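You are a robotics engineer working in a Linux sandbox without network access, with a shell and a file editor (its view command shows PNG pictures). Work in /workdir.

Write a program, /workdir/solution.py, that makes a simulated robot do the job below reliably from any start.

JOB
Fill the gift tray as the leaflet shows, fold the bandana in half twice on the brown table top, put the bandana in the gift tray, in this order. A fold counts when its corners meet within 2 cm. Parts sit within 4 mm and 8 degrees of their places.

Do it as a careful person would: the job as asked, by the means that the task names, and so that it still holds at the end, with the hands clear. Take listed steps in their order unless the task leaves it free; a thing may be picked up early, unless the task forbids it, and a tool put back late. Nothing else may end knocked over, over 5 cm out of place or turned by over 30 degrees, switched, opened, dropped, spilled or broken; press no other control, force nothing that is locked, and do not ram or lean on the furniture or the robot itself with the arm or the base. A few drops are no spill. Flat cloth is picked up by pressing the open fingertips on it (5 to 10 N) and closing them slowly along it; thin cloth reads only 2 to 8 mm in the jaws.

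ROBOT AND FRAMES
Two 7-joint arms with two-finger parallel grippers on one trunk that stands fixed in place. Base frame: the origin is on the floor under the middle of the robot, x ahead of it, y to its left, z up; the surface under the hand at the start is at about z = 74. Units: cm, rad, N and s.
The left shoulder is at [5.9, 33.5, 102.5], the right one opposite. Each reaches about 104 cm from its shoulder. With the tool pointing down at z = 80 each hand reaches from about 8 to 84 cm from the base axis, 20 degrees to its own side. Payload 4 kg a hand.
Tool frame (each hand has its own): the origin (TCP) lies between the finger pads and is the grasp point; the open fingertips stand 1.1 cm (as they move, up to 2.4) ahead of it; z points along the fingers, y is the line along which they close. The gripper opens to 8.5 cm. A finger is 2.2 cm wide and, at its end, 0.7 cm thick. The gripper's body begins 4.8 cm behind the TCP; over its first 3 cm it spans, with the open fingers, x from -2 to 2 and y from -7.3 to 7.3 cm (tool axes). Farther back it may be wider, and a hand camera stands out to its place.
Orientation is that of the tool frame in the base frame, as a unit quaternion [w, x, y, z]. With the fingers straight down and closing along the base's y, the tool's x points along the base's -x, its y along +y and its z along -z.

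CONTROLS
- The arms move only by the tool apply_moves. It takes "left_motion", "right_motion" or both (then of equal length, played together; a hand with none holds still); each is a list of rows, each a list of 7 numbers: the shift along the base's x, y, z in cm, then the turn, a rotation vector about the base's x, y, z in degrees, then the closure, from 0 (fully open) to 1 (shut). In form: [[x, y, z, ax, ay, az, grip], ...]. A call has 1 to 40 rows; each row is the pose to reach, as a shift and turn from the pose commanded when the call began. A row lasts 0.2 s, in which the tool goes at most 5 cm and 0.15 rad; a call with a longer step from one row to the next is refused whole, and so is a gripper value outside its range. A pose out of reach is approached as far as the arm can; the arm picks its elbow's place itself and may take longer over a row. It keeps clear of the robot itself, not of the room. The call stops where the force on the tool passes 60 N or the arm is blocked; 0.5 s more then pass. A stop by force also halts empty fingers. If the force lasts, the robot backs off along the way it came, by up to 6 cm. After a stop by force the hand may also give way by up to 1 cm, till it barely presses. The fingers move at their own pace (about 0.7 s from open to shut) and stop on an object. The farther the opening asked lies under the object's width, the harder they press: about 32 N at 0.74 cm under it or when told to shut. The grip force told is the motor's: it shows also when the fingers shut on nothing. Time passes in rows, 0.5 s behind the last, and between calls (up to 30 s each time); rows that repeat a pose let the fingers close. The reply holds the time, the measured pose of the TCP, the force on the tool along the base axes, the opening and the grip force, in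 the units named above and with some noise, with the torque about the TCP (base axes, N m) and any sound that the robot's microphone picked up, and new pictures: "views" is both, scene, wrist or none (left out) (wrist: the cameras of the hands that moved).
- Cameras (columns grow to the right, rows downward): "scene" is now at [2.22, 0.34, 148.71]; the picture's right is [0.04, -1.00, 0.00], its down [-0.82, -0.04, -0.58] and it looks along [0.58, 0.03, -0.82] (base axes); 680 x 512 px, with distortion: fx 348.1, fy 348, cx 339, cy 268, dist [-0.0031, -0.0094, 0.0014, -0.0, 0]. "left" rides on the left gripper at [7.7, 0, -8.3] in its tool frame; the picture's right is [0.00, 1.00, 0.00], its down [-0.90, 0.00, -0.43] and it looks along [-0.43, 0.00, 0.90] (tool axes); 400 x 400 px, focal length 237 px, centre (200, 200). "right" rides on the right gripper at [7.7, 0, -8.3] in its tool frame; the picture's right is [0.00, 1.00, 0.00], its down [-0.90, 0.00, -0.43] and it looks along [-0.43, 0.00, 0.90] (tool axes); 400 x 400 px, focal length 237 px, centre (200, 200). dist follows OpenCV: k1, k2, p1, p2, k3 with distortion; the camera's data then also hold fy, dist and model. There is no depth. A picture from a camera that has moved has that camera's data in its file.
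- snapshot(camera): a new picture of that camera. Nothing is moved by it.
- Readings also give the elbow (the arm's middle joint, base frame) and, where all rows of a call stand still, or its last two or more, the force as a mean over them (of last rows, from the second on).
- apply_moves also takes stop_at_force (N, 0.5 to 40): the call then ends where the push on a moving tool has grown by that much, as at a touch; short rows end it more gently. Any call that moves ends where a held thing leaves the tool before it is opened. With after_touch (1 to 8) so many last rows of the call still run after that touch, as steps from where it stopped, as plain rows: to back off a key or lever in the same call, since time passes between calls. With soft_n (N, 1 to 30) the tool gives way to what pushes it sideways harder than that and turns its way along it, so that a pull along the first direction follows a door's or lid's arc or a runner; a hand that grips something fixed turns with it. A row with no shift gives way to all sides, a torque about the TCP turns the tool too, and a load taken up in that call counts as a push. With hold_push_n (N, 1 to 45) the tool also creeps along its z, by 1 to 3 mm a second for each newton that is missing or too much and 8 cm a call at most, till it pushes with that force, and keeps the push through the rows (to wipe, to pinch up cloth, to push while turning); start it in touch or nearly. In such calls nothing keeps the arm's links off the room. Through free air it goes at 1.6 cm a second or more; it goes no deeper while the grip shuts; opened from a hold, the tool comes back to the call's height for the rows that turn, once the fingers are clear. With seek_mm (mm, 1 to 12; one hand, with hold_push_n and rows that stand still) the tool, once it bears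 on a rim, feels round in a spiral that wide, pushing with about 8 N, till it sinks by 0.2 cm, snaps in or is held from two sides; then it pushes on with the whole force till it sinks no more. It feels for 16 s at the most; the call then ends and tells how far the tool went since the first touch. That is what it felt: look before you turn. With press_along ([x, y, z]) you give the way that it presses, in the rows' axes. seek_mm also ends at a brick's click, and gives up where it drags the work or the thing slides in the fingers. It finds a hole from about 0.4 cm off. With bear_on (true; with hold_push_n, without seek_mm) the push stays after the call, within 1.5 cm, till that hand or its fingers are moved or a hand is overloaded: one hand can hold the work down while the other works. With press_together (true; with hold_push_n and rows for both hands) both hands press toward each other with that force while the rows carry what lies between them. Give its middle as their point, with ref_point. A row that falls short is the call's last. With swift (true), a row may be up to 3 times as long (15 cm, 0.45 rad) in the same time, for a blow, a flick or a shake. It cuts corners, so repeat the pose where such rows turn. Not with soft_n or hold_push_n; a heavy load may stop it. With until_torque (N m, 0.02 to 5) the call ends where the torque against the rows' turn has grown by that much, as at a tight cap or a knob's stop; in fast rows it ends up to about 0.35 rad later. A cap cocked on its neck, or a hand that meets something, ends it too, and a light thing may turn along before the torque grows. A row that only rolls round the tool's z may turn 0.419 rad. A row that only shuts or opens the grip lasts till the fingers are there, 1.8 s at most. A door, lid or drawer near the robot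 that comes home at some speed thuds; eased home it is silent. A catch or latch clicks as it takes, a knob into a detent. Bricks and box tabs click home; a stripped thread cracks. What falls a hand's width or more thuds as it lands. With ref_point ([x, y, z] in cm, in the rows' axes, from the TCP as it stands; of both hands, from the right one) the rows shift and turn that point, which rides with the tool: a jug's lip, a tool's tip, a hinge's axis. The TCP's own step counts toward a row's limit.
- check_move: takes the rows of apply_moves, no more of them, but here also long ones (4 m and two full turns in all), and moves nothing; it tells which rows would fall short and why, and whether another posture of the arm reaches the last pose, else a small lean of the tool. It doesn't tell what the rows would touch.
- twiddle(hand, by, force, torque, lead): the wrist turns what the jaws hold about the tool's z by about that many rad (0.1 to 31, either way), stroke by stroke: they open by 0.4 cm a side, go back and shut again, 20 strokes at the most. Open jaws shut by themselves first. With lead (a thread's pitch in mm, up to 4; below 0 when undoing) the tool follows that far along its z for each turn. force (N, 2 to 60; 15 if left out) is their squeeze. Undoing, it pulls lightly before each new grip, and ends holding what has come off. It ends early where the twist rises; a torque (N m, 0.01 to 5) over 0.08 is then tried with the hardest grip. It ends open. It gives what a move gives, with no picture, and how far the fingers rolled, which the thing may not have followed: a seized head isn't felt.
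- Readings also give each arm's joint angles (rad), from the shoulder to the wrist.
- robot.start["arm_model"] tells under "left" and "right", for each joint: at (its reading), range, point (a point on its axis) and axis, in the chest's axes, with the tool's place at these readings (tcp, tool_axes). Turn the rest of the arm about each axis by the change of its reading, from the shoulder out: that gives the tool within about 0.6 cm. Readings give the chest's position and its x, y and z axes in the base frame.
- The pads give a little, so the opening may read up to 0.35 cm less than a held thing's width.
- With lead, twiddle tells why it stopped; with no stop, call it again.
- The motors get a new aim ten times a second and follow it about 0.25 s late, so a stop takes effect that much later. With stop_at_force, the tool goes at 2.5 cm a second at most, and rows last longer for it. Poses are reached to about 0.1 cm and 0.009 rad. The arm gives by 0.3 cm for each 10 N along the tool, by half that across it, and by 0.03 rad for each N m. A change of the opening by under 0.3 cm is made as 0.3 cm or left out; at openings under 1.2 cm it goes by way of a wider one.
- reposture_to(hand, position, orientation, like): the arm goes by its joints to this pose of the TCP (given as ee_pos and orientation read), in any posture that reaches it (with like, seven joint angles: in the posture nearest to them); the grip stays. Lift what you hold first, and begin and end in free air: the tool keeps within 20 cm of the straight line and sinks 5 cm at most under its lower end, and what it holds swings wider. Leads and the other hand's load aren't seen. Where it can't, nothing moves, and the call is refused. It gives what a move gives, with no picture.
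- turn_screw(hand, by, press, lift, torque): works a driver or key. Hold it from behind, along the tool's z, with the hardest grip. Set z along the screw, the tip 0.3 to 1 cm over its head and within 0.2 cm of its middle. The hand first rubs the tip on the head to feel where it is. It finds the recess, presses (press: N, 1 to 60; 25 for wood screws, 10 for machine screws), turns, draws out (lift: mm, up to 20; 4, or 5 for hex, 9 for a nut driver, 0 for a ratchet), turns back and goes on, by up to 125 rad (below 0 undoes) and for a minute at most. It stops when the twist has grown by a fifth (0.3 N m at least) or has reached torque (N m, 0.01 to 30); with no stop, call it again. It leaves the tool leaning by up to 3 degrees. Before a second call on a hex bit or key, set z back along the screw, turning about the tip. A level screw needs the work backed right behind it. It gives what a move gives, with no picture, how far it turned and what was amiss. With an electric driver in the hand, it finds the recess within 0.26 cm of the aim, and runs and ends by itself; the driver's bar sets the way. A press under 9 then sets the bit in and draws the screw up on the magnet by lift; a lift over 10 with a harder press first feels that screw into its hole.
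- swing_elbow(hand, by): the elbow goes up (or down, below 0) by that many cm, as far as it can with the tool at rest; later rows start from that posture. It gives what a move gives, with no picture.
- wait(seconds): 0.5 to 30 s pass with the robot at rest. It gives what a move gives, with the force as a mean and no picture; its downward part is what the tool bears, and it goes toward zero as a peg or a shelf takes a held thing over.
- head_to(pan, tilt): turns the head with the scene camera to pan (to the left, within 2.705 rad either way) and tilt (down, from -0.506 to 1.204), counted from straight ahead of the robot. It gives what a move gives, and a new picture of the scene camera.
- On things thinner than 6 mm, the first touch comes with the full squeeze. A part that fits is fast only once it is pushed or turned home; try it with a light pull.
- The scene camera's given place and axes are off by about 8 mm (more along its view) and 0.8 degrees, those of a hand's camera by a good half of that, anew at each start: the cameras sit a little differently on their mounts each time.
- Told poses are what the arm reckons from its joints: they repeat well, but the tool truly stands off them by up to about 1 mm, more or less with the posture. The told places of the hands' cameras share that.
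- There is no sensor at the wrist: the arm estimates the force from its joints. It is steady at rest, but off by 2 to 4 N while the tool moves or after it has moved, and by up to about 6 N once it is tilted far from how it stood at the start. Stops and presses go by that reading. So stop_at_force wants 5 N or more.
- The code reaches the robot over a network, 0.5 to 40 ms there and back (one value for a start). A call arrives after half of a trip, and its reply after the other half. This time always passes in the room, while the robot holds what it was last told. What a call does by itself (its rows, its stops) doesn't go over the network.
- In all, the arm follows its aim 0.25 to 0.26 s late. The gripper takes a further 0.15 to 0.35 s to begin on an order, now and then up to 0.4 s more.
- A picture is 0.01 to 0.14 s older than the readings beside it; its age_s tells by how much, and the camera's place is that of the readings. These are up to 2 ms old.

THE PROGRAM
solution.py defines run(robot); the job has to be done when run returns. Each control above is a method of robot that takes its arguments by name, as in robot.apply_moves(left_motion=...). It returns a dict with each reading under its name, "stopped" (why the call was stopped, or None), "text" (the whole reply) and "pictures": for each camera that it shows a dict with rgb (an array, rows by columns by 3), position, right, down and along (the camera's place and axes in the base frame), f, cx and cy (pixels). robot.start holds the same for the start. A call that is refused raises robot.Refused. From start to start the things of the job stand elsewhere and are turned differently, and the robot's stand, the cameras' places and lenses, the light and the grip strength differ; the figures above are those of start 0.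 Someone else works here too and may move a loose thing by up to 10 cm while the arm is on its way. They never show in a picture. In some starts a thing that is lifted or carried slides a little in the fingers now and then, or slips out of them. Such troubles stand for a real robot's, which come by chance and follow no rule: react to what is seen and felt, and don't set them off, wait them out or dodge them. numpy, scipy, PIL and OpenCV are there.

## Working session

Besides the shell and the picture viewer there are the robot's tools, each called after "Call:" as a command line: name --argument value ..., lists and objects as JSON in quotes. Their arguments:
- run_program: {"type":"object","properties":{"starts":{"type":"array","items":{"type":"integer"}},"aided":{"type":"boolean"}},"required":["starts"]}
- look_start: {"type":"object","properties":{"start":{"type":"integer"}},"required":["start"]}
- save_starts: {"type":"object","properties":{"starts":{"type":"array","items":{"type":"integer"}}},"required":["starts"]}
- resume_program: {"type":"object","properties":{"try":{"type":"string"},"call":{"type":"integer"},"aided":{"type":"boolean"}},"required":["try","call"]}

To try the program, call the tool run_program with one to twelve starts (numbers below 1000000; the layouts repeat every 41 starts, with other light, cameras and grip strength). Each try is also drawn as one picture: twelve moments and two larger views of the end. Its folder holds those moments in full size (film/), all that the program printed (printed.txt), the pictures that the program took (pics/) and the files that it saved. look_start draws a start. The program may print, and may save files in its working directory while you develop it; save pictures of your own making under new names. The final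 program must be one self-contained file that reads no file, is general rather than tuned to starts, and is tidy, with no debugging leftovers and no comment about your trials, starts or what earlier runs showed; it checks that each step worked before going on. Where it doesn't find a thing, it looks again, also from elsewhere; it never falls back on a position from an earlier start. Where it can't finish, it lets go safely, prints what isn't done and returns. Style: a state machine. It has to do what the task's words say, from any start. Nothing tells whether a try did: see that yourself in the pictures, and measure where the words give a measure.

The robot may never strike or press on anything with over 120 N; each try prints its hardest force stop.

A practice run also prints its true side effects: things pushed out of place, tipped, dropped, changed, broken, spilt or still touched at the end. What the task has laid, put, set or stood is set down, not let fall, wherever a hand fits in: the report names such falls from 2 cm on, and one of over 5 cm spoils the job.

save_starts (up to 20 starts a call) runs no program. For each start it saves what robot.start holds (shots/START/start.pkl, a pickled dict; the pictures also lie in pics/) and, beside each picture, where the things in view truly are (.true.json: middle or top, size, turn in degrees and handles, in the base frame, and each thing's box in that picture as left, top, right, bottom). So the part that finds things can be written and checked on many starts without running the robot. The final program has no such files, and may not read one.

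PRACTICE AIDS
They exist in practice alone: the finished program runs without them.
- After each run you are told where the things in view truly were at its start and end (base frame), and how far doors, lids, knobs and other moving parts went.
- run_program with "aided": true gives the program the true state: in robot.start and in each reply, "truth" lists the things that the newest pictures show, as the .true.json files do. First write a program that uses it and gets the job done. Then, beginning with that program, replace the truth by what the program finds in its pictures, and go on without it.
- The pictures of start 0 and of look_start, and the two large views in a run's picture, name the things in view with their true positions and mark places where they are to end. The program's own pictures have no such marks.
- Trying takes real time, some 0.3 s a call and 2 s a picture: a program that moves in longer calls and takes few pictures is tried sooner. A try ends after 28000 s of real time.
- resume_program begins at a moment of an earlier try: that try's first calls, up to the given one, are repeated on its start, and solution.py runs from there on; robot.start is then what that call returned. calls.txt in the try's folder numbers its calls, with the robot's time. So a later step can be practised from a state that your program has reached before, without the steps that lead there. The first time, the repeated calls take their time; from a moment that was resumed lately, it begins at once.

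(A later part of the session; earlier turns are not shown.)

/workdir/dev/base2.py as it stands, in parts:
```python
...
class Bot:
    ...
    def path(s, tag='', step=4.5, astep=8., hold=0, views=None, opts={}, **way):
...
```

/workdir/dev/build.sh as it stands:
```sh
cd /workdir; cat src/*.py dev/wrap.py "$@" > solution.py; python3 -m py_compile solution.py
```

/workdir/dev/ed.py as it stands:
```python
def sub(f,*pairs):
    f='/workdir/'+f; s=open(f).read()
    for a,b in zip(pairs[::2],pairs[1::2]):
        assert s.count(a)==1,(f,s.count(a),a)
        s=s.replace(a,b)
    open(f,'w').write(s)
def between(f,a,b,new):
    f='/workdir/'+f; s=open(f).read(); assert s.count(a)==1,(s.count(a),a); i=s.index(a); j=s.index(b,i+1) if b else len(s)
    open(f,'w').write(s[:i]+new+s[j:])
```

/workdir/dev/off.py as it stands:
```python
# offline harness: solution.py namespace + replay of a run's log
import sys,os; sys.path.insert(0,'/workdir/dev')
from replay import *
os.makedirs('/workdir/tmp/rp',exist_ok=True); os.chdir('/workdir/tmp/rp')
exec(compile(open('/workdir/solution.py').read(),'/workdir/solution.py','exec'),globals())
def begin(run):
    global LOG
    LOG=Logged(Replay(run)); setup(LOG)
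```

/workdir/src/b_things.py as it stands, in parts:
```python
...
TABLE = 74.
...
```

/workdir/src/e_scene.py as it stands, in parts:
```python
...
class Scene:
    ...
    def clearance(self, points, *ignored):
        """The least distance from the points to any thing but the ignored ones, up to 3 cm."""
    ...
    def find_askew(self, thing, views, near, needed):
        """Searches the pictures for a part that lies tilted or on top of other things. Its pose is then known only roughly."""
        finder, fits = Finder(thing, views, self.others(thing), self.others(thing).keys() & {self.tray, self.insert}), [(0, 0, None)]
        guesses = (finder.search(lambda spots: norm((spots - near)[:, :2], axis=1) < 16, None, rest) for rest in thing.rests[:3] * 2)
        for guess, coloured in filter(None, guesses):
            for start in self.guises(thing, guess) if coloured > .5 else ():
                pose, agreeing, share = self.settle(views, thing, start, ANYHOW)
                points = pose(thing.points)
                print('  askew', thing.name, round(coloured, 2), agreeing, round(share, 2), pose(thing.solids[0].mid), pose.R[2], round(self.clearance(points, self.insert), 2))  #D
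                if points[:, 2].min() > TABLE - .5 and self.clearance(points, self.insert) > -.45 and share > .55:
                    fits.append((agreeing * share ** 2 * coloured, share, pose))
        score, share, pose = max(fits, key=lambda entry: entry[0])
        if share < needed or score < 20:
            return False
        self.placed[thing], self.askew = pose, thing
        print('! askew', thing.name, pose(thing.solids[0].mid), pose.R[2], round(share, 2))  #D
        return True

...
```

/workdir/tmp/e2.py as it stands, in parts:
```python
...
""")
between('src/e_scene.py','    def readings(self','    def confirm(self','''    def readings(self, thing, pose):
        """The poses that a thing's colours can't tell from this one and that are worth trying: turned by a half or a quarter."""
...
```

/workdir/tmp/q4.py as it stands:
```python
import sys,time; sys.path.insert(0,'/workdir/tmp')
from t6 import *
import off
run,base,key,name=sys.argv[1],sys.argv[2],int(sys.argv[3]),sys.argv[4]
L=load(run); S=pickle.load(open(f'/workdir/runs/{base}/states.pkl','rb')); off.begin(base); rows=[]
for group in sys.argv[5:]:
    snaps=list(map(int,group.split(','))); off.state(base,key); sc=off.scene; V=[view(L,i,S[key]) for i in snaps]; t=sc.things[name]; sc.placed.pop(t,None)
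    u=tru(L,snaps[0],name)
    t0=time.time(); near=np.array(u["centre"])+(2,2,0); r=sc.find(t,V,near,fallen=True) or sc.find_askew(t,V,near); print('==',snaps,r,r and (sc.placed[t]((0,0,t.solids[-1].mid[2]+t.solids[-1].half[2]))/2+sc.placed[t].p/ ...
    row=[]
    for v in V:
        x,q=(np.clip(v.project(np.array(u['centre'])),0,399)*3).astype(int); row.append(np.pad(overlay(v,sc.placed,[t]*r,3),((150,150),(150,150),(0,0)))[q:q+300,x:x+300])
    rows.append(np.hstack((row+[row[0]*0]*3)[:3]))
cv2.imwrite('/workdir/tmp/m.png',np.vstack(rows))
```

```bash
cd /workdir && cat src/f_parts.py | sed -n 1,330p
```

```text
# ---------------------------------------------------------------- handling the parts

PAD_DEPTH = .9                                      # a part is held this far behind the fingertips
EASY_REACH = 68.                                    # from the shoulder, with the fingers straight down
SLACK, RELEASE = 1.6, 1.1                           # how much wider than a part the fingers open to take and to leave it
HANDOVER = vec(50, 0, 92)                           # where the hands meet to turn a long part over
WALL_OPENING = 1.8                                  # their opening over a wall of the tray
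NUDGES = (0, 0), (.07, 0), (-.12, .06), (.1, -.14), (.1, .16), (-.14, -.12), (.27, 0), (-.27, 0)    # to feel for a small part's seat


class Seat:
    """Where a part belongs: its host, its pose there, how deep it goes in and how far above the floor it is let go."""

    def __init__(self, host, pose, depth, early=0.):
        self.host, self.pose, self.depth, self.early = host, pose, depth, early


SEATS = {
    'divider': Seat('tray', frame(0, SLOT_Y, TRAY_WALL), TRAY_HEIGHT - TRAY_WALL),
    'insert': Seat('tray', frame(0, INSERT_Y, TRAY_WALL), TRAY_HEIGHT - TRAY_WALL, early=1.1),   # no finger fits beside it
    **{name: Seat('insert', frame(x, 0, INSERT_TOP - POCKET_DEPTH), POCKET_DEPTH) for name, x in POCKET_X.items()},
    'pot': Seat('insert', frame(WELL_X, 0, INSERT_TOP - WELL_DEPTH), WELL_DEPTH),
    'gold ring': Seat('insert', frame(PEG_X, 0, INSERT_TOP), PEG_TOP - INSERT_TOP),
    'silver ring': Seat('insert', frame(PEG_X, 0, INSERT_TOP + RING_HEIGHT), PEG_TOP - INSERT_TOP - RING_HEIGHT)}


def lead_in(name, attempt):
    """The poses by which a part passes the rim of its seat, from where its foot is level with that rim."""
    if name == 'divider':
        # One end, then the other, sweeps across its slot as it sinks; the first end is kept against its wall.
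        end, poses = vec(-10.45, 0, 0), []
        for t in np.linspace(0, 1, 37):
            poses.append(Frame((.2, .22 * np.sin(6 * np.pi * t), .25 - .8 * t), turn((0, -3, 0))))
        for t in np.linspace(0, 1, 37):
            poses.append(Frame((-.2 - .2 * t, 0, -.55 - .1 * t), turn((0, 2.4 * (t - 1), (.9 + .3 * attempt) * np.sin(6 * np.pi * t)))))
        return [Frame(end) @ pose @ Frame(-end) for pose in poses]
    if name == 'insert':
        # Its outer edge dips in first and is laid against the wall, which leaves the other one clear of the ribs.
        edge = vec(0, 2.8, 0)
        return [Frame(edge + (0, y, z), turn((roll, 0, 0))) @ Frame(-edge)
                for y, z, roll in ((-.15, 1, -6), (-.15, -.3, -6), (.35, -.35, -6), (.45, -.8, 0))]
    return [Frame((*NUDGES[attempt], z)) for z in (.4, -.5)]


# Where a part may be gripped: the point between the pads, the line they close along, the width, and a cost.
ALONG, ACROSS = vec(1, 0, 0), vec(0, 1, 0)
GRIPS = {
    'divider': [((x, 0, z), ACROSS, 1.2, cost + z - 1.9) for x, cost in ((-2.2, 0), (-4.5, 1), (2.5, 2.5), (5, 3.5)) for z in (1.9, 2.6)],
    'insert': [((x, 0, z), side * ACROSS, 5.6, abs(x) / 3 + 3.65 - z) for x in (0, 2, -2, 4, -4) for z in (3.65, 2.5) for side in (1, -1)],
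    **dict.fromkeys(POCKET_X, [((0, 0, 2.85), ACROSS, 1.6, 0), ((0, 0, 3.15), ACROSS, 1.6, .5),
                               ((0, 0, 2), ACROSS, 1.6, 1), ((0, 0, 2.4), ALONG, 2.4, 1.5), ((0, 0, 1.7), ALONG, 2.4, 3)]),
    'pot': [((0, 0, 2.75), ACROSS, 3.2, 0), ((0, 0, 3.05), ACROSS, 3.2, .7), ((0, 0, 1.9), ACROSS, 3.2, 1)],
    **dict.fromkeys(('gold ring', 'silver ring'), [((0, 0, 1.15), ACROSS, 2.6, 0), ((0, 0, 1.45), ACROSS, 2.6, .8),
                                                   ((0, 0, 1.7), ACROSS, 2.6, 2)])}


# How far a gripped part may be off (cm, degrees) while it still stands, once it hangs, and when it has slid down.
STANDING, HANGING, SLID = ((.2, .06, .04), (.4, .5, .5)), ((.2, .06, .02), (.4, 1.5, .5)), ((.05, .06, .5), (.4, 1.5, .5))


def upper_face(pose):
    """The outward direction, in a long part's own frame, of the face that is uppermost."""
    return max((ACROSS, -ACROSS, UP, -UP), key=lambda face: pose.R[2] @ face)


def face_hold(thing, face, x, side, angle=0, depth=PAD_DEPTH):
    """The tool in a long part's frame when the fingers straddle one of its faces, and the width between them."""
    box, closing = thing.solids[0], side * np.cross(ALONG, face)
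    fingers, width = turn(closing * angle) @ -face, 2 * np.abs(closing) @ box.half
    point = box.mid + face * box.half + x * ALONG
    return Frame(point + fingers * (depth - tip_reach(width)), np.c_[np.cross(closing, fingers), closing, fingers]), width


class Plan:
    """How a part is taken and where it goes: the tool in the part's frame at either end, and the spin of the part."""

    def __init__(self, thing, width, hold, taking, spin, goal, purpose):
        self.thing, self.width, self.hold, self.taking, self.spin, self.goal = thing, width, hold, taking, spin, goal
        self.purpose = purpose                      # 'seat', 'set down' or 'turn over'
        # The fingers follow a miniature down to its narrow cap, should it slide. The insert would crush in a hard grip.
        self.squeeze = 0 if thing.name == 'divider' or thing.name in POCKET_X else width - .35
        self.opening = min(width + SLACK + angle_between(hold.R[:, 1], taking.R[:, 1]) / 25, WIDE_OPEN)

    def fits(self, body, hand):
        """Whether a hand holds something of the part's width."""
        return body.holds(hand) and abs(body.width(hand) - self.width + .1) < .35


class Planner:
    """Chooses how the right hand grips a thing so that it can both take it and leave it."""

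    def __init__(self, body, scene):
        self.body, self.scene, self.arm = body, scene, body.arms['right']

    def strain(self, tool):
        """How awkward a tool pose is for the arm."""
        lean, span = angle_between(tool.R[:, 2], -UP), max(self.arm.span(tool), self.arm.span(tool.shifted(7 * UP)))
        if lean > 62 or span > ARM_SPAN[1] or self.arm.span(tool) < ARM_SPAN[0]:
            return np.inf
        twist = (heading(-tool.R[:, 0]) - self.arm.bearing(tool.p)) % 360 - 180
        return (lean / 18) ** 2 + (twist / 140) ** 4 + max(span - 68, 0) / 3

    def room(self, thing, pose, tool, openings):
        """How far the hand stays from the table and from other things as it goes in and out."""
        fingers, rest = (np.vstack(group) for group in zip(*map(hand_points, openings)))
        points = tool(np.vstack([fingers, rest]))
        swept = np.vstack([points, points + 2 * UP, points + 4.5 * UP, points - 2.5 * tool.R[:, 2], points - 5 * tool.R[:, 2]])
        return min(self.scene.clearance(swept, thing), thing.distance(tool(rest), pose).min()), points[:, 2].min() - TABLE

    def crowding(self, *grasp):
        beside, below = self.room(*grasp)
        return .25 / beside if min(beside, below) > .12 else np.inf

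    def holds(self, thing):
        """The ways to hold a thing: cost, the tool in the thing's frame, and the width between the pads."""
        standing = upright(self.scene.placed[thing])
        if thing.radius > 10 and not standing:
            face = upper_face(self.scene.placed[thing])
            for x, side, angle, depth in itertools.product((0, 3.5, -3.5), (1, -1), (0, 15, -15, 30, -30), (1.6, .95, .6)):
                yield (abs(x) / 2 - 2 * depth, *face_hold(thing, face, x, side, angle, depth))
            return
        for (point, closing, width, cost), back in itertools.product(GRIPS[thing.name], (0,) if standing else (0, .35, .7, 1.15)):
            cost = cost if standing else abs(point[2] - thing.solids[0].mid[2])
            for angle in (0, 10, -10, 20, -20, 30, -30, 45, -45, 60, -60, 75, -75, 90, -90, 105, -105, 120, -120, 135, -135):
                fingers = turn(closing * angle) @ -UP
                axes = np.c_[np.cross(closing, fingers), closing, fingers]
                yield cost + back, Frame(point + fingers * (PAD_DEPTH - back - tip_reach(width)), axes), width
        if thing.name == 'insert':
            # At the end of the arm's reach the fingers lean across it: one lies on its upper edge, the other's tip on its side.
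            for x, side, skew in itertools.product((0, 3, -3), (1, -1), (10, -10, 18, -18)):
                axes = turn((skew, 0, 0)) @ frame(yaw=90 - 90 * side).R @ FINGERS_DOWN
                down = PAD_DEPTH + 5.6 * np.sin(np.radians(abs(skew)))
                tips = vec(x, -2.8 * np.sign(skew), INSERT_TOP - down)
                width = 5.6 * np.cos(np.radians(skew)) + down * np.sin(np.radians(abs(skew)))
                yield 2 + abs(x) / 3, Frame(tips + axes @ (0, side * np.sign(skew) * width / 2, -tip_reach(width)), axes), width

    def takings(self, thing, hold, width):
        """The tool poses that lead to a hold, with their costs: the narrow divider squares itself to leaning fingers."""
        pivot = Frame((0, 0, tip_reach(width) - PAD_DEPTH))
        return [(hold @ pivot.turned((skew, 0, 0)) @ pivot.inv, 2 * bool(skew) + abs(skew) / 8)
                for skew in ((0, 12, -12, 22, -22, 32, -32) if width < 1.3 else (0,))]

    def devise(self, thing, goals, purpose='seat'):
        """The easiest plan that takes a part to one of the goals (pose, cost); None if there is none."""
        pose, queue, order = self.scene.placed[thing], [], itertools.count()
        spins = thing.spins if upright(pose) or thing.radius < 10 else (0,)
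        for cost, hold, width in self.holds(thing) if goals else ():
            picks = sorted(((c + self.strain(pose @ frame(yaw=spin) @ taking), spin, taking) for spin in spins
                            for taking, c in self.takings(thing, hold, width)), key=lambda entry: entry[0])
            if picks[0][0] < np.inf:
                places = sorted(((c + 1.5 * self.strain(goal @ hold), goal) for goal, c in goals), key=lambda entry: entry[0])
                heapq.heappush(queue, (cost + picks[0][0] + places[0][0], next(order), (cost, hold, width, picks, places)))
        tried, reached = 0, {}
        while queue and queue[0][0] < np.inf and tried + len(reached) < 200:
            total, _, entry = heapq.heappop(queue)
            if isinstance(entry, Plan):
                take, leave = self.stances(entry)
                key = entry.taking, entry.spin
                if key not in reached:
                    reached[key] = self.joints_at(take)
                tried += reached[key] is not None
                if reached[key] is not None and self.arm.follow(reached[key], [take] + self.scene.way(take, leave)) is not None:
                    print('  plan', thing.name, round(total, 1), entry.hold.p, 'lean', *[s.lean for s in self.stances(entry)], 'yaw', *[round(s.yaw) for s in self.stances(entry)])  #D
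                    return entry
                continue
            cost, hold, width, picks, places = entry
            places = [(c + self.crowding(thing, goal, goal @ hold, (width, width + RELEASE)), goal) for c, goal in places[:16] if c < np.inf]
            for c, spin, taking in picks[:16] if min(c for c, _ in places) < np.inf else []:
                plans = [(d, Plan(thing, width, hold, taking, spin, goal, purpose)) for d, goal in places if c + d < np.inf]
                if plans:
                    c += self.crowding(thing, pose, pose @ frame(yaw=spin) @ taking, (width, plans[0][1].opening))
                for d, plan in plans:
                    take, leave = self.stances(plan)
                    heapq.heappush(queue, (cost + c + d + abs(take.yaw - leave.yaw) / 400, next(order), plan))
        return None

    def choose(self, thing):
        """A plan that seats a part or turns a long one over; failing that, one that stands it in a better place, or lays it there."""
        pose, plan = self.scene.placed[thing], None
        standing = upright(pose)
        if standing and thing is not self.scene.askew:
            plan = self.devise(thing, self.seat_goals(thing), 'seat')
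        elif not standing and thing.radius > 10:
            plan = self.devise(thing, [(pose, 0)], 'turn over')
        for rest in thing.rests[:1 if standing else None]:
            plan = plan or self.devise(thing, self.free_goals(thing, rest), 'set down')
        return plan

    def pushes(self, thing):
        """The pushes that keep a part on the table and off the other things: a cost, the point pushed, the direction and the length.

        A push is good if it leaves the part in reach and with room around it. Pushed at an end, a long part turns."""
        scene, pose, box = self.scene, self.scene.placed[thing], thing.solids[0]
        wrists = np.array([hold((0, 0, -WRIST_TO_TCP)) for _, hold, _ in self.holds(thing) if (pose.R @ hold.R)[2, 2] < -.7] or [box.mid])
        points, below = thing.points[::2], [scene.insert] * (thing is scene.askew)
        least, long = min(scene.clearance(pose(points), thing, *below) - .05, .4), thing.radius > 10
        for end, aside, length in itertools.product((0, -1, 1) if long else (0,), range(0, 360, 90 if long else 30), (2.5, 4.5, 7)):
            point, pivot = (pose(box.mid * UP + end * share * box.half[0] * ALONG) for share in (.85, -.45))
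            ahead = towards(heading(pose.R[:, 0]) + aside)
            rate = np.degrees(np.cross(point - pivot, ahead)) * UP / max(norm(point - pivot), 1) ** 2
            way = [Frame(pivot, turn(rate * k)) @ Frame(-pivot) @ pose if end else pose.shifted(k * ahead) for k in np.linspace(0, length, 6)[1:]]
            rooms = [scene.clearance(step(points), thing, *below) for step in way]
            nearer = ahead @ level(point - self.arm.shoulder) < -.7
            if (aside % 180 or not end) and min(rooms) > least and (nearer or scene.on_table(point[None] + (length + 3) * ahead)):
                span = norm(way[-1](wrists) - self.arm.shoulder, axis=1).min()
                yield max(span - 56, 0) + 3 / max(rooms[-1], .1) - length / 5, point, ahead, length

    def shove(self, thing):
        """The stances from and to which the fingertips push a part a little way."""
        scene, pose, options = self.scene, self.scene.placed[thing], []
        for cost, point, ahead, length in sorted(self.pushes(thing), key=lambda push: push[0])[:24]:
            opening = min(.7 * thing.radius, 6) * (norm(point - pose(thing.solids[0].mid * UP)) < 1)
            hand, outward = np.vstack(hand_points(opening)), level(point - self.arm.shoulder)
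            heights = [scene.floor(point[None])[0] + .35] + [point[2]] * (thing is scene.askew)
            for lean, spin, z in itertools.product((0, 15, 30, 45), (0, 180), heights):
                on_part = self.arm.stance(Stance.by_tips(point, heading(ahead) + spin, outward * lean, opening).tool, opening)
                on_part = on_part.but(by=(z - on_part.tool(hand)[:, 2].min()) * UP)
                start = next(stance for stance in (on_part.but(by=-back * ahead) for back in np.arange(1, 40, .5))
                             if thing.distance(np.vstack([stance.tool(hand) + up * UP for up in (0, 1.5, 3)]), pose).min() > .6)
                way = [start.but(by=k * ahead) for k in np.linspace(0, length + .7, 4)]
                if self.strain(start.tool) < np.inf and all(scene.clearance(stance.tool(hand), thing) > .2 for stance in way):
                    options.append((cost + self.strain(start.tool) / 3, start, way[-1]))
        for _, start, end in sorted(options, key=lambda option: option[0])[:30]:
            if self.body.can_go('right', scene.way(self.body.stance('right'), start) + [end]):
                return start, end
        raise Trouble(f'there is no way to grip or push the {thing.name}')

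    def stances(self, plan):
        taken = self.scene.placed[plan.thing] @ frame(yaw=plan.spin)
        return self.arm.stance(taken @ plan.taking, plan.opening), self.arm.stance(plan.goal @ plan.hold, plan.squeeze)

    def joints_at(self, take):
        """The arm's joint angles once it has gone in to take a part; None if it can't get there."""
        now = self.body.stance('right')
        return self.arm.follow(self.body.joints('right'), [now] + self.scene.way(now, take.but(by=-7 * take.tool.R[:, 2])) + [take])

    def seat_goals(self, thing):
        seat = SEATS[thing.name]
        pose = (self.scene.placed[self.scene.things[seat.host]] @ seat.pose).shifted(seat.early * UP)
        return [(pose @ frame(yaw=spin), 0) for spin in thing.spins]

    def free_goals(self, thing, rest=Frame()):
        """Free places in easy reach, on the table or in the tray, where a part may be left to be gripped anew.

        One that is left lying points its top aside and a little toward the arm, with room for the leaning hand that is to stand it up."""
        scene, goals, hand = self.scene, collections.defaultdict(list), np.vstack(hand_points(4.5))
        spots = np.vstack([scene.table_spots, scene.placed[scene.tray]((0, BED_Y, 0))])
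        for spot, z in zip(spots, scene.floor(spots)):
            cost = (norm((spot - self.arm.shoulder)[:2]) - 54) ** 2 / 80
            for yaw in range(0, 360, 30) if cost < 3 and scene.clearance(at_height(spot, TABLE + 2)[None], thing) > 2.9 else ():
                pose = frame(spot[0], spot[1], z, yaw) @ rest
                points, top = pose(thing.points[::3]), pose.R[:, 2]
                askew = 0 if upright(pose) else angle_between(top, level(self.arm.shoulder - spot))
                if askew < 110 and scene.on_bare_table(points):
                    needed = [at_level(points, TABLE + 2.5)]
                    if not upright(pose):
                        needed.append(Stance.by_tips(pose((0, 0, 1.7)), heading(top), -45 * top, 4.5).tool(hand))
                    room = scene.clearance(np.vstack(needed), thing)
                    goals[yaw] += [(pose, cost + 6 / room + abs(askew - 75) / 15)] if room > 1.5 else []
        return [goal for group in goals.values() for goal in sorted(group, key=lambda goal: goal[1])[:8]]


class Handler(Planner):
    """Picks and places rigid things with the right hand."""

    def __init__(self, body, scene):
        super().__init__(body, scene)
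        self.plan = self.grip = None                # grip: the held part in the tool frame
        self.tray_home = None                       # where the tray stood before the hand first moved it

    def take(self, plan):
        """Looks at the part once more from close by, and grips it. False if it has to be planned anew."""
        body, scene, thing = self.body, self.scene, plan.thing
        take, expected = self.stances(plan)[0], scene.placed[thing]
        scene.travel('right', take.but(by=-7 * take.tool.R[:, 2]))
        if not scene.update(body.view('right'), thing) or not alike(scene.placed[thing], expected, thing):
            return False
        pose = min((scene.placed[thing] @ frame(yaw=spin) for spin in thing.spins),
                   key=lambda pose: norm(turn_of(pose.R @ (expected @ frame(yaw=plan.spin)).R.T)))
        take = Stance.of(pose @ plan.taking, take.yaw, take.opening)
        body.move('right', take.but(by=-4 * take.tool.R[:, 2]))
        body.go({'right': [take]}, step=.5, rest=1, stop_at_force=7)
        tool = body.tool('right')
        if norm(tool.p - take.p) < .45:
            body.grip('right', plan.squeeze)
        print('  take', tool.p - take.p, 'width', body.width('right'), body.reading['right_grasp_force'])  #D
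        if not (body.holds('right') if thing is scene.askew else plan.fits(body, 'right')):
            self.let_go(plan.opening, -take.tool.R[:, 2])
            if thing is scene.askew:
                scene.forget(thing, pose.p)
            return False
        squared = tool @ plan.taking.inv @ plan.hold
        self.plan, self.grip = plan, Frame(squared.inv(pose.p) * (1, 0, 1) + plan.hold.inv.p * ACROSS, plan.hold.R.T)
        view = body.view('right')
        self.inspect(view, STANDING)                # later, a picture could not tell a part off sideways from one slid down
        if thing.name == 'pot' and not lid_shows(view, view.tool @ self.grip):
            print('! pot reversed')  #D
            scene.placed[thing] = pose @ lying((180, 0, 0), 3.2)
            self.let_go(plan.opening, -take.tool.R[:, 2])
            return False
        return True

    def lift(self):
        self.withdraw_left()
        self.scene.forget(self.plan.thing, self.body.tool('right').p)
        self.body.move('right', self.body.stance('right').but(by=1.5 * UP), step=.75)

    def push(self, thing):
        start, end = self.shove(thing)
        self.scene.travel('right', start.but(by=4 * UP))
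        if not self.body.go({'right': [start]}, step=.5, rest=1, stop_at_force=9):
            self.body.go({'right': [end]}, step=.5, stop_at_force=12)
        now = self.body.stance('right')
        self.body.move('right', now.but(by=level(start.p - end.p) + .5 * UP), now.but(by=level(start.p - end.p) + 7 * UP), step=2)
        self.scene.forget(thing, self.scene.placed[thing].p + now.p - start.p)
        print('! pushed', thing.name, start.p, now.p, start.lean)  #D

    def turn_over(self):
        """Rolls the held part by a quarter turn and gives it to the left hand, from which it can be gripped anew from above."""
        body, scene, thing = self.body, self.scene, self.plan.thing
        body.move('right', body.stance('right').but(z=max(body.tool('right').p[2], HANDOVER[2])), rest=1)
        self.inspect(body.view('right'))
        face, now = upper_face(body.tool('right') @ self.grip), body.stance('right')
        rising = UP if face @ ACROSS else -self.plan.hold.R[:, 1]
        axes = np.array([np.cross(rising, face), -face, rising])
        goal = Frame(HANDOVER - axes @ thing.solids[0].mid, axes)
        giving = Stance.of(goal @ self.grip.inv, 90, self.plan.squeeze)
        holds = [face_hold(thing, -face, -7.3 * axes[0, 0], side, depth=1.2)[0] for side in (1, -1)]
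```

```bash
cd /workdir && cat src/f_parts.py | sed -n 330,620p
```

```text
        holds = [face_hold(thing, -face, -7.3 * axes[0, 0], side, depth=1.2)[0] for side in (1, -1)]
        taking = body.arms['left'].stance(max((goal @ hold for hold in holds), key=lambda tool: tool.R[0, 0]), self.plan.opening)
        body.move('right', *scene.way(now, Stance(giving.p, max(giving.yaw, 80), opening=giving.opening)), giving, rest=1)
        scene.travel('left', taking.but(by=-6 * taking.tool.R[:, 2]))
        body.move('left', taking, step=.8, rest=1)
        body.grip('left', self.plan.squeeze)
        scene.placed[scene.left_hand] = body.tool('left')
        if not self.plan.fits(body, 'left'):
            self.withdraw_left()
            raise Trouble(f'the left hand has missed the {thing.name}')
        scene.placed[thing] = goal
        self.let_go(self.plan.opening, -giving.tool.R[:, 2])
        print('! handed over', thing.name, body.width('left'), body.reading['left_force'])  #D

    def withdraw_left(self):
        """The left hand leaves a part that it has been holding up."""
        if self.scene.placed.pop(self.scene.left_hand, None):
            self.body.grip('left', min(self.body.width('left') + SLACK, WIDE_OPEN))
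            stance = self.body.stance('left')
            self.body.move('left', stance.but(by=-12 * stance.tool.R[:, 2]), step=2)
            self.scene.park('left')

    def let_go(self, opening, away=UP):
        self.body.grip('right', opening)
        self.grip, stance = None, self.body.stance('right')
        self.body.move('right', stance.but(by=2.5 * away), stance.but(by=7 * away), step=2, rest=1)

    def inspect(self, view, play=HANGING, suspect=False):
        """Measures how the part sits in the fingers: as it was, or slid down or swung about the pads since. False if it doesn't show."""
        thing, tool, pose = self.plan.thing, view.tool, view.tool @ self.grip
        if not self.body.holds('right'):
            raise Trouble(f'the {thing.name} has slipped from the fingers')
        if self.plan.width < 1.3:                   # the divider's swing and height hardly show, and are found by touch
            pose, play = pose @ frame(divider_slip(view, pose)), (STANDING[0], (.4, .03, .5))
        axes = np.c_[np.cross(tool.R[:, 1], UP), tool.R[:, 1], UP]
        pads = tool @ Frame((0, 0, tip_reach(self.plan.width) - PAD_DEPTH))

        def fitted(swing, drop):
            placed = {**self.scene.placed, thing: (pads @ Frame(R=turn((0, swing, 0))) @ pads.inv @ pose).shifted(-drop * UP)}
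            agreeing, share = fit([view], placed, {thing: (placed[thing], freedom(*(SLID if drop else play), axes))})[thing]
            return agreeing * share * (1 - abs(swing) / 100 - .25 * bool(drop)), share, placed[thing]

        fits, drops = [fitted(0, 0)], (0, .35, .7, 1.05, 1.4, 1.8, 2.2, 2.6)
        if play is HANGING and fits[0][1] < .85:
            fits += [fitted(0, drop) for drop in drops[1:]]
        if play is HANGING and (suspect or max(share for _, share, _ in fits) < .65):
            fits += [fitted(swing, drop) for swing in (0, 7, -7, 16, -16, 28, -28) for drop in (-.4,) + drops]
        _, share, found = max(fits, key=lambda entry: entry[0])
        grip = self.grip  #D
        if share > .55:
            self.grip = tool.inv @ found
        print('  held', round(_), round(share, 2), self.grip.p - grip.p, turn_of(self.grip.R @ grip.R.T))  #D
        if play is HANGING and norm(self.grip.p - grip.p) > .2: print('! slid in hand', thing.name, self.grip.p - grip.p, round(share, 2))  #D
        return share > .55

    def measure(self, host, suspect=False):
        """Fits the held part and its host in the same picture, so that the camera's errors drop out."""
        scene, view = self.scene, self.body.view('right')
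        if not self.inspect(view, suspect=suspect) and self.plan.thing is scene.insert:       # once in, it can't be taken out again
            raise Trouble('the insert is not held the right way round')
        placed = {**scene.placed, self.plan.thing: view.tool @ self.grip}
        agreeing, share = fit([view], placed, {host: (placed[host], freedom((.3, .3, .05), (.1, .1, 2)))})[host]
        print('  host', agreeing, round(share, 2), placed[host].p - scene.placed[host].p, turn_of(placed[host].R @ scene.placed[host].R.T))  #D
        if agreeing >= 20 and share > .65:
            scene.put(host, placed[host])
        return share > .5

    def stance_for(self, pose):
        """The stance that has the held part at this pose."""
        return Stance.of(pose @ self.grip.inv, self.arm.stance(self.plan.goal @ self.plan.hold, 0).yaw, self.plan.squeeze)

    def touch_down(self, pose, force=6):
        """Lowers the held part on a pose until it bears. Tells how far above that pose it then is."""
        goal = self.stance_for(pose)
        self.body.go({'right': [goal.but(by=-.5 * UP)]}, step=.25, stop_at_force=force)
        return self.body.tool('right').p[2] - goal.p[2]

    def felt(self, short):
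        """Takes note that the held part hangs lower than was thought."""
        self.grip = self.grip.shifted(self.body.tool('right').R.T @ (-short * UP))

    def can_leave(self, goal):
        tool, width = goal @ self.grip.inv, self.plan.width
        return self.strain(tool) < np.inf and min(self.room(self.plan.thing, goal, tool, (width, width + RELEASE))) > -.12

    def set_down(self):
        """Stands the held part on a free place."""
        scene, plan, thing = self.scene, self.plan, self.plan.thing
        self.body.move('right', self.body.stance('right').but(z=CRUISE), rest=1)
        self.inspect(self.body.view('right'))
        goals = sorted(self.free_goals(thing), key=lambda goal: goal[1] + self.strain(goal[0] @ self.grip.inv))
        for plan.goal in sorted([plan.goal] * (plan.purpose != 'seat') + [goal for goal, _ in goals], key=lambda goal: not self.can_leave(goal)):
            above = self.stance_for(plan.goal.shifted(2.5 * UP))
            if self.body.can_go('right', scene.way(self.body.stance('right'), above)):
                scene.travel('right', above)
                short = self.touch_down(plan.goal)
                print('! set down', thing.name, plan.goal.p, round(short, 2))  #D
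                scene.placed[thing] = plan.goal
                return self.let_go(min(plan.width + SLACK, WIDE_OPEN))
        raise Trouble(f'there is no place to set the {thing.name} down')

    def level_divider(self, spin):
        """Presses the divider on the tray's end wall, which swings it level in the fingers and tells how low it hangs."""
        wall = self.scene.placed[self.scene.tray] @ frame(0, (TRAY_SIZE[1] - TRAY_WALL) / 2, TRAY_HEIGHT) @ spin
        self.grip = Frame(self.grip.p, self.plan.hold.R.T)
        self.scene.travel('right', self.stance_for(wall.shifted(4 * UP)))
        short = self.touch_down(wall.shifted(-.8 * UP), 18) - .8
        print('  level', round(short, 2), self.body.reading['right_force'])  #D
        self.felt(np.clip(short + .05, -.5, .5))

    def steering(self, thing):
        """How a small part is moved aside as it sinks: against the arm's give, and so that it takes the insert to its place."""
        tray, off = self.scene.placed[self.scene.tray], self.misfit(self.scene.insert)[0][0]
        return -tray.R[:, 0] * np.clip(off, -.25, .25) * ('ring' not in thing.name) - .1 * level(self.body.tool('right').p - self.arm.shoulder)

    def seat(self):
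        """Carries the held part to its seat and sets it in. False if it is still held, and needs another grip."""
        body, scene, plan = self.body, self.scene, self.plan
        thing, seat = plan.thing, SEATS[plan.thing.name]
        host = scene.things[seat.host]
        spin, small = Frame(R=(scene.placed[host] @ seat.pose).R.T @ plan.goal.R), host is scene.insert
        first_grip = self.grip

        def from_rim(pose):
            return (scene.placed[host] @ seat.pose).shifted(seat.depth * UP) @ spin @ pose

        for attempt in range(len(NUDGES) if small else 3):
            if thing.name == 'divider':
                if not attempt:
                    scene.travel('right', self.stance_for(from_rim(frame(z=10))))
                    self.measure(host)
                self.level_divider(spin)
            if not (attempt and small):
                scene.travel('right', self.stance_for(from_rim(frame(z=4 if small else 10))))
                if not self.measure(host, attempt > 0):
                    raise Trouble(f'the {host.name} is not where it was')
            body.move('right', self.stance_for(from_rim(frame(z=1.5 if small else 2.5))), step=2, rest=1)
            if small:
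                self.measure(host, attempt % 3 == 2)
            if not self.can_leave(from_rim(frame(z=seat.early - seat.depth))):
                print('! cannot leave', thing.name)  #D
                return False
            way = [self.stance_for(from_rim(pose)) for pose in lead_in(thing.name, attempt)]
            aside = (way[-1].p - self.stance_for(from_rim(Frame())).p) * (1, 1, 0)
            steer = self.steering(thing) if small else 0
            bottom = from_rim(frame(z=seat.early - seat.depth)).shifted(aside + steer)
            if body.go({'right': way[:1]}, step=.4, rest=1, stop_at_force=6) or \
                    body.go({'right': way[1:]}, step=.15, stop_at_force=6 if small else 14):
                short = body.tool('right').p[2] - self.stance_for(bottom).p[2]
            else:
                short = self.touch_down(bottom.shifted(.5 * bool(seat.early) * UP)) + .5 * bool(seat.early)
                for force in (9, 13)[:1 if small else 2]:
                    if .3 < short < max(.8, seat.depth - seat.early - .8):
                        short = self.touch_down(bottom.shifted(.5 * UP), force) + .5
            print('  seat', thing.name, round(short, 2), body.reading['right_force'])  #D
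            if short < .7:
                scene.put(host, scene.placed[host].shifted(steer + .1 * level(bottom.p - self.arm.shoulder) if small else .7 * aside))
                scene.placed[thing], scene.hosts[thing] = scene.placed[host] @ seat.pose @ spin, host
                self.let_go(plan.width + RELEASE)
                return True
            print('! rim', thing.name, attempt, round(short, 2))  #D
            if small:                               # on the rim the part's height is felt: it is no higher than at first
                self.felt(max(short - seat.depth + .05, (body.tool('right').R @ (self.grip.p - first_grip.p))[2]))
            body.move('right', self.stance_for(from_rim(frame(z=1.5 if small else 4))), step=1)
        return False

    def misfit(self, thing):
        """How far a part is off its seat, in the seat's axes, and by how many degrees it is turned or tipped from it."""
        seat = SEATS[thing.name]
        miss = (self.scene.placed[self.scene.things[seat.host]] @ seat.pose).inv @ self.scene.placed[thing]
        return miss.p, min(norm(turn_of(miss.R @ frame(yaw=spin).R)) for spin in thing.spins) * (len(thing.spins) < 3)

    def has_dropped_in(self, thing):
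        """Whether a part that slipped from the fingers has come to rest in its seat; if so, that is noted."""
        (shift, angle), seat = self.misfit(thing), SEATS[thing.name]
        if (np.abs(shift) < (.6, .3, .3)).all() and angle < 4 and self.scene.placed[thing].R[2, 2] > .99:
            self.scene.hosts[thing], self.scene.askew = self.scene.things[seat.host], None
        return thing in self.scene.hosts

    def sits(self, thing, views):
        """Whether one of the pictures shows a part in its seat."""
        scene, expected = self.scene, self.scene.placed[thing]
        for view in views:
            if scene.hosts[thing] is scene.insert:
                scene.confirm(scene.tray, view, strict=True)
            scene.confirm(scene.hosts[thing], view)
            if scene.confirm(thing, view):
                shift, angle = self.misfit(thing)
                print('  sits', thing.name, shift, round(angle, 1))  #D
                if abs(shift[1]) < .3 and (angle < 1.5 if thing.name == 'divider' else angle < 8 and abs(shift[0]) < .6):
                    return True
                scene.put(thing, expected)
        return False

    def looks_at(self, thing):
        """Pictures of a part that has just been left: from where the hand is, which won't do for the divider, and from the sides."""
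        stance = self.body.stance('right')
        yaw = stance.yaw - self.arm.bearing(stance.p)
        if thing.name != 'divider':
            yield self.body.view('right')
        for spin in sorted((90, -90), key=lambda spin: abs(yaw + spin - 180)):
            yield self.scene.look(self.scene.placed[thing].p, 17, (yaw + spin) % 360)

    def centre_insert(self):
        """Slides the insert to its place, by a part that sits in it."""
        scene = self.scene
        for thing in [scene.things[name] for name in ('pot', *POCKET_X)]:
            plan = self.devise(thing, [(scene.placed[thing] @ frame(yaw=spin), 0) for spin in thing.spins])
            if plan and self.take(plan):
                shift = -1.2 * self.misfit(scene.insert)[0][0] * scene.placed[scene.tray].R[:, 0]
                self.body.move('right', self.body.stance('right').but(by=shift), step=.1, rest=1)
                scene.put(scene.insert, scene.placed[scene.insert].shifted(shift))
                return self.let_go(plan.width + RELEASE)

    # ---- the tray

    def tray_way(self, goal):
        """The poses by which the tray slides to a goal; None if something is in its way."""
        scene, pose = self.scene, self.scene.placed[self.scene.tray]
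        way = [pose.shifted(t * (goal.p - pose.p)).turned(t * turn_of(goal.R @ pose.R.T)) for t in np.linspace(0, 1, 7)]
        room = [scene.clearance(step(scene.tray.edges[:, :3]), scene.tray, *scene.riders(scene.tray)) for step in way]
        return way if min(room) > min(2, room[0] - .1) else None

    def nearer_poses(self):
        """Poses of the tray that bring all its places into easy reach, the nearest first; none if they are in reach."""
        pose = self.scene.placed[self.scene.tray]
        places = pose([(POCKET_X['yellow'], INSERT_Y, 0), (PEG_X, INSERT_Y, 0)])

        def excess(shift):
            return norm((places + shift - self.arm.shoulder)[:, :2], axis=1).max() - EASY_REACH

        shifts = [length * towards(angle) for length in range(1, 17) for angle in range(100, 261, 10) if excess(0) > 1.5]
        return [pose.shifted(shift) for shift in sorted(shifts, key=lambda s: norm(s) + 4 * max(excess(s), 0))]

    def turned_poses(self):
        """Poses of the tray that are turned and shifted from its own, the nearest first."""
        changes = sorted(itertools.product(range(-90, 91, 15), range(-12, 17, 4)), key=lambda change: abs(change[0]) + 4 * abs(change[1]))
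        return [self.scene.placed[self.scene.tray].turned(angle * UP).shifted(vec(x, 0, 0)) for angle, x in changes[1:]]

    def wall_grips(self, way):
        """The hand's stances along a way of the tray, for each grip on a wall that will do, the easiest first."""
        tray, half, options = self.scene.tray, (np.array(TRAY_SIZE) - TRAY_WALL) / 2, []
        grips = [((side * half[0], y), 90) for side in (-1, 1) for y in (-10, -5, 0)]
        grips += [((x, side * half[1]), 0) for side in (-1, 1) for x in (-6, 0, 6)]
        for (point, yaw), flip, lean in itertools.product(grips, (0, 180), (0, 25, -25)):
            axes = frame(yaw=yaw + flip).R @ turn((0, lean, 0)) @ FINGERS_DOWN
            tools = [pose @ Frame(vec(*point, 1.6) - axes[:, 2] * tip_reach(0), axes) for pose in way]
            lever = norm(np.cross(tools[0].p - way[0].p, way[-1].p - way[0].p)) / max(norm(way[-1].p - way[0].p), 5)
            cost = self.strain(tools[0]) + self.strain(tools[-1]) + lever / 4
            if cost < np.inf:
                stances = [self.arm.stance(tools[0], 0)]
                for tool in tools[1:]:
                    stances.append(Stance.of(tool, stances[-1].yaw, 0))
                options.append((cost + self.crowding(tray, way[0], tools[0], (WALL_OPENING,)), stances))
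        return [stances for cost, stances in sorted(options, key=lambda option: option[0]) if cost < np.inf]

    def slide_tray(self, goals):
        """Takes the tray by a wall and slides it over the table, to the first of the goals that it can get to."""
        body, scene, pose = self.body, self.scene, self.scene.placed[self.scene.tray]
        for way in itertools.islice(filter(None, map(self.tray_way, goals)), 8):
            for stances in self.wall_grips(way):
                take = stances[0].but(opening=WALL_OPENING)
                if not body.can_go('right', scene.way(body.stance('right'), take.but(by=7 * UP)) + stances):
                    continue
                scene.travel('right', take.but(by=7 * UP))
                if not scene.confirm(scene.tray, body.view('right')):
                    raise Trouble('the tray is not where it was')
                body.move('right', take.but(by=3 * UP))
                if not body.go({'right': [take]}, step=.5, stop_at_force=7):
                    self.tray_home = self.tray_home or pose
                    body.grip('right', 0)
                    body.go({'right': stances[1:]}, step=.8, rest=1)
                    now = body.stance('right')
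                    scene.put(scene.tray, min(zip(way, stances), key=lambda step: norm(step[1].p - now.p))[0])
                    print('! slid', pose.p[:2], round(heading(pose.R[:, 0])), way[-1].p[:2], round(heading(way[-1].R[:, 0])), now.lean)  #D
                return self.let_go(WALL_OPENING)
        raise Trouble('the tray cannot be moved')
```

```bash
cd /workdir && sed -i 's/sc.find_askew(t,V,near);/sc.find_askew(t,V,near,.8 if len(V)==3 else .55);/' tmp/q4.py && sh dev/build.sh && python3 tmp/q4.py 124_start208 124_start208 53 insert 55,57,59 131 2>&1 | tail -60
```

```text
Traceback (most recent call last):
  File "/workdir/tmp/q4.py", line 5, in <module>
    L=load(run); S=pickle.load(open(f'/workdir/runs/{base}/states.pkl','rb')); off.begin(base); rows=[]
                                                                               ~~~~~~~~~^^^^^^
  File "/workdir/dev/off.py", line 8, in begin
    LOG=Logged(Replay(run)); setup(LOG)
                             ^^^^^
NameError: name 'setup' is not defined
```

```bash
cd /workdir && sh dev/build.sh dev/e_job.py && python3 tmp/q4.py 124_start208 124_start208 53 insert 55,57,59 131 2>&1 | tail -60
```

```text
  found insert 0.82 177 0.18 [ 50.45 -54.87  74.4 ] -65.4 [0. 0. 1.]
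  found insert 0.82 269 0.28 [ 50.68 -55.34  74.4 ] 114.5 [-0. -0.  1.]
  found insert 0.84 130 0.17 [ 47.13 -45.13  74.  ] 107.4 [ 0. -0.  1.]
  found insert 0.84 124 0.18 [ 47.01 -45.23  74.  ] -71.6 [-0. -0.  1.]
  askew insert 0.89 185 0.6 [ 49.54 -53.29  78.58] [ 0.01  0.11 -0.99] -0.07
  askew insert 0.89 185 0.6 [ 49.54 -53.29  78.58] [-0.01 -0.11 -0.99] -0.19
  askew insert 0.89 245 0.26 [ 49.21 -53.38  79.66] [-0.01 -0.02  1.  ] 0.08
  askew insert 0.89 891 0.97 [ 49.54 -53.17  77.81] [0.15 0.   0.99] -0.03
  askew insert 0.75 234 0.25 [ 49.79 -54.53  81.28] [-0.08 -0.22  0.97] 1.51
  askew insert 0.75 237 0.25 [ 49.65 -54.49  80.94] [0.06 0.23 0.97] 1.35
  askew insert 0.75 148 0.43 [ 49.71 -53.65  80.71] [-0.15 -0.01 -0.99] -0.19
  askew insert 0.75 148 0.43 [ 49.71 -53.65  80.71] [ 0.15  0.01 -0.99] 0.26
  askew insert 0.89 179 0.59 [ 49.61 -53.28  78.67] [ 0.01  0.17 -0.99] -0.05
  askew insert 0.89 179 0.59 [ 49.61 -53.28  78.67] [-0.01 -0.17 -0.99] -0.18
  askew insert 0.89 323 0.33 [ 49.66 -53.3   79.05] [0.02 0.12 0.99] 0.06
  askew insert 0.89 890 0.97 [ 49.54 -53.17  77.8 ] [ 0.16 -0.    0.99] -0.04
  askew insert 0.74 214 0.23 [ 49.92 -54.61  81.32] [-0.13 -0.19  0.97] 1.04
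  askew insert 0.74 229 0.24 [ 49.78 -54.69  81.26] [0.15 0.21 0.97] 0.84
  askew insert 0.74 100 0.32 [ 49.85 -54.88  81.7 ] [ 0.19 -0.15 -0.97] 0.73
  askew insert 0.74 100 0.32 [ 49.85 -54.88  81.7 ] [-0.19  0.15 -0.97] 0.73
! askew insert [ 49.54 -53.17  77.8 ] [ 0.16 -0.    0.99] 0.97
== [55, 57, 59] True (array([ 49.63, -53.37,  79.19]), 9) [49.7, -53.2, 79.2] 9 11.2s
  found insert 0.97 52 0.17 [55.47 -7.78 74.  ] -178.4 [ 0. -0.  1.]
  found insert 0.97 53 0.17 [55.46 -7.79 74.  ] 1.6 [-0.  0.  1.]
  askew insert 0.97 100 0.96 [55.41 -8.08 77.51] [-0.16 -0.01 -0.99] 3.0
  askew insert 0.97 100 0.96 [55.41 -8.08 77.51] [ 0.16  0.01 -0.99] 3.0
  askew insert 0.97 100 0.3 [55.41 -8.08 77.51] [ 0.16 -0.01  0.99] 3.0
  askew insert 0.97 96 0.29 [55.41 -8.08 77.51] [-0.16  0.01  0.99] 3.0
  askew insert 0.9 161 0.86 [61.13 -8.5  82.29] [-0.17 -0.96  0.21] 3.0
  askew insert 0.9 224 0.9 [61.12 -8.5  82.29] [0.17 0.96 0.21] 3.0
  askew insert 0.9 67 0.8 [61.12 -8.5  82.29] [ 0.17 -0.96 -0.21] 3.0
  askew insert 0.9 67 0.69 [61.12 -8.5  82.29] [-0.17  0.96 -0.21] 3.0
  askew insert 0.82 100 0.96 [55.41 -8.08 77.51] [-0.16 -0.01 -0.99] 3.0
  askew insert 0.82 100 0.96 [55.41 -8.08 77.51] [ 0.16  0.01 -0.99] 3.0
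  askew insert 0.82 42 0.15 [57.63 -7.9  78.59] [0.05 0.02 1.  ] 3.0
  askew insert 0.82 46 0.16 [57.47 -7.82 79.01] [-0.11 -0.01  0.99] 3.0
  askew insert 0.94 64 0.94 [61.26 -7.95 82.23] [ 0.17 -0.98 -0.  ] 3.0
  askew insert 0.94 46 0.9 [61.14 -8.01 82.03] [-0.16  0.99 -0.01] 3.0
  askew insert 0.94 50 0.83 [61.08 -8.03 82.18] [-0.19 -0.98  0.01] 3.0
  askew insert 0.94 46 0.9 [61.14 -8.01 82.04] [0.17 0.99 0.01] 3.0
! askew insert [61.12 -8.5  82.29] [0.17 0.96 0.21] 0.9
== [131] True (array([61.07, -9.87, 82.58]), 78) [55.6, -7.9, 76.1] 171 2.9s
```

```bash
cd /workdir && python3 - <<'E'
import sys; sys.path.insert(0,'dev')
from ed import *
sub('src/e_scene.py',"""                if points[:, 2].min() > TABLE - .5 and self.clearance(points, self.insert) > -.45 and share > .55:
""","""                height = points[:, 2].min() - TABLE
                borne = height > -.5 and self.clearance(points, self.insert) > -.45 and min(height, self.clearance(points)) < .9
                if borne and share > .55:
""")
E
sh dev/build.sh dev/e_job.py
(python3 tmp/q4.py 124_start208 124_start208 53 insert 131 2>&1 | grep -E '^(==|!)'; python3 tmp/q4.py 124_start225 124_start225 51 insert 53,55,58 2>&1 | tail -24) ; for r in 121_start232 121_start229 123_start207 124_start210; do echo $r; grep -n -E '^!|STATE (find_parts|recover)' runs/$r/printed.txt | head -40; done
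```

```text
! askew insert [55.36 -8.35 77.82] [ 0.16  0.21 -0.96] 0.85
== [131] True (array([55.58, -8.65, 76.47]), 165) [55.6, -7.9, 76.1] 171 4.1s
  found insert 0.94 210 0.21 [ 52.45 -24.6   74.  ] -153.5 [-0.  0.  1.]
  found insert 0.94 208 0.2 [ 52.22 -24.76  74.  ] 26.7 [-0. -0.  1.]
  found insert 0.62 195 0.23 [ 43.9  -32.03  74.4 ] -122.3 [-0.  0.  1.]
  found insert 0.62 178 0.25 [ 44.02 -32.05  74.4 ] 58.1 [0. 0. 1.]
  askew insert 0.89 206 0.5 [ 51.74 -25.32  78.23] [ 0.14  0.71 -0.69] -0.17
  askew insert 0.89 207 0.5 [ 51.75 -25.32  78.24] [-0.15 -0.71 -0.69] -0.18
  askew insert 0.89 315 0.3 [ 51.75 -25.33  78.28] [-0.15  0.7   0.7 ] -0.2
  askew insert 0.89 304 0.29 [ 51.77 -25.37  78.64] [ 0.12 -0.73  0.67] -0.19
  askew insert 0.91 276 0.26 [ 52.15 -25.13  78.13] [ 0.12 -0.73  0.67] -0.18
  askew insert 0.91 269 0.25 [ 52.34 -25.04  78.14] [-0.15  0.7   0.7 ] -0.2
  askew insert 0.91 210 0.51 [ 51.71 -25.33  78.17] [-0.14 -0.73 -0.67] -0.19
  askew insert 0.91 212 0.52 [ 51.7  -25.32  78.16] [ 0.14  0.71 -0.69] -0.16
  askew insert 0.89 203 0.5 [ 51.78 -25.41  78.32] [ 0.14  0.79 -0.59] -0.2
  askew insert 0.89 201 0.49 [ 51.79 -25.41  78.32] [-0.14 -0.79 -0.59] -0.2
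  askew insert 0.89 278 0.26 [ 51.77 -25.37  78.43] [-0.14  0.71  0.69] -0.2
  askew insert 0.89 294 0.28 [ 51.75 -25.33  78.84] [ 0.09 -0.75  0.65] -0.19
  askew insert 0.83 176 0.43 [ 52.07 -25.31  79.65] [ 0.18 -0.68 -0.71] 0.59
  askew insert 0.83 168 0.4 [ 52.06 -25.31  79.63] [-0.17  0.68 -0.71] 0.56
  askew insert 0.83 268 0.26 [ 52.23 -25.41  80.18] [-0.21 -0.69  0.69] 1.02
  askew insert 0.83 238 0.23 [ 52.24 -25.23  80.16] [0.24 0.64 0.73] 1.4
== [53, 55, 58] False False [51.8, -24.8, 79.5] 21 8.3s
121_start232
2:! GAVE UP seating the pink
3:! END insert -0.16 0.13 -0.00 pink 0.94 0.10 0.30 pot 14.73 -29.36 -2.60 gold ring 11.94 -36.88 -4.20 silver ring -13.74 -54.20 -5.70 | cloth 46.1 at 13.8 -66.2 top 76.0 real 1147
121_start229
2:! GAVE UP seating the divider
3:! END divider -18.97 18.45 -1.60 insert -20.78 10.04 -0.40 yellow 28.75 1.19 -77.90 green 6.58 -3.63 -2.60 blue -2.74 -3.61 -2.60 pink 5.72 -3.59 -2.60 pot -19.58 10.52 -2.60 gold ring -9.71 -4.09 -4.20 silver ring -6.94 -5.69 -5.70 | cloth 46.1 at -14.9 72.3 top 76.0 real 629
123_start207
2:! END divider 0.08 -0.19 -0.00 insert 0.19 0.12 -0.00 pot -3.24 -13.58 -2.20 gold ring -3.80 -0.49 -1.00 silver ring -3.12 -21.50 -5.30 | cloth 46.1 at 45.7 60.0 top 76.0 real 89
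124_start210
2:! END divider 0.10 -0.20 -0.00 insert 0.34 0.06 -0.00 | cloth 0.6 at -0.0 -0.1 top 76.6 real 1135
```

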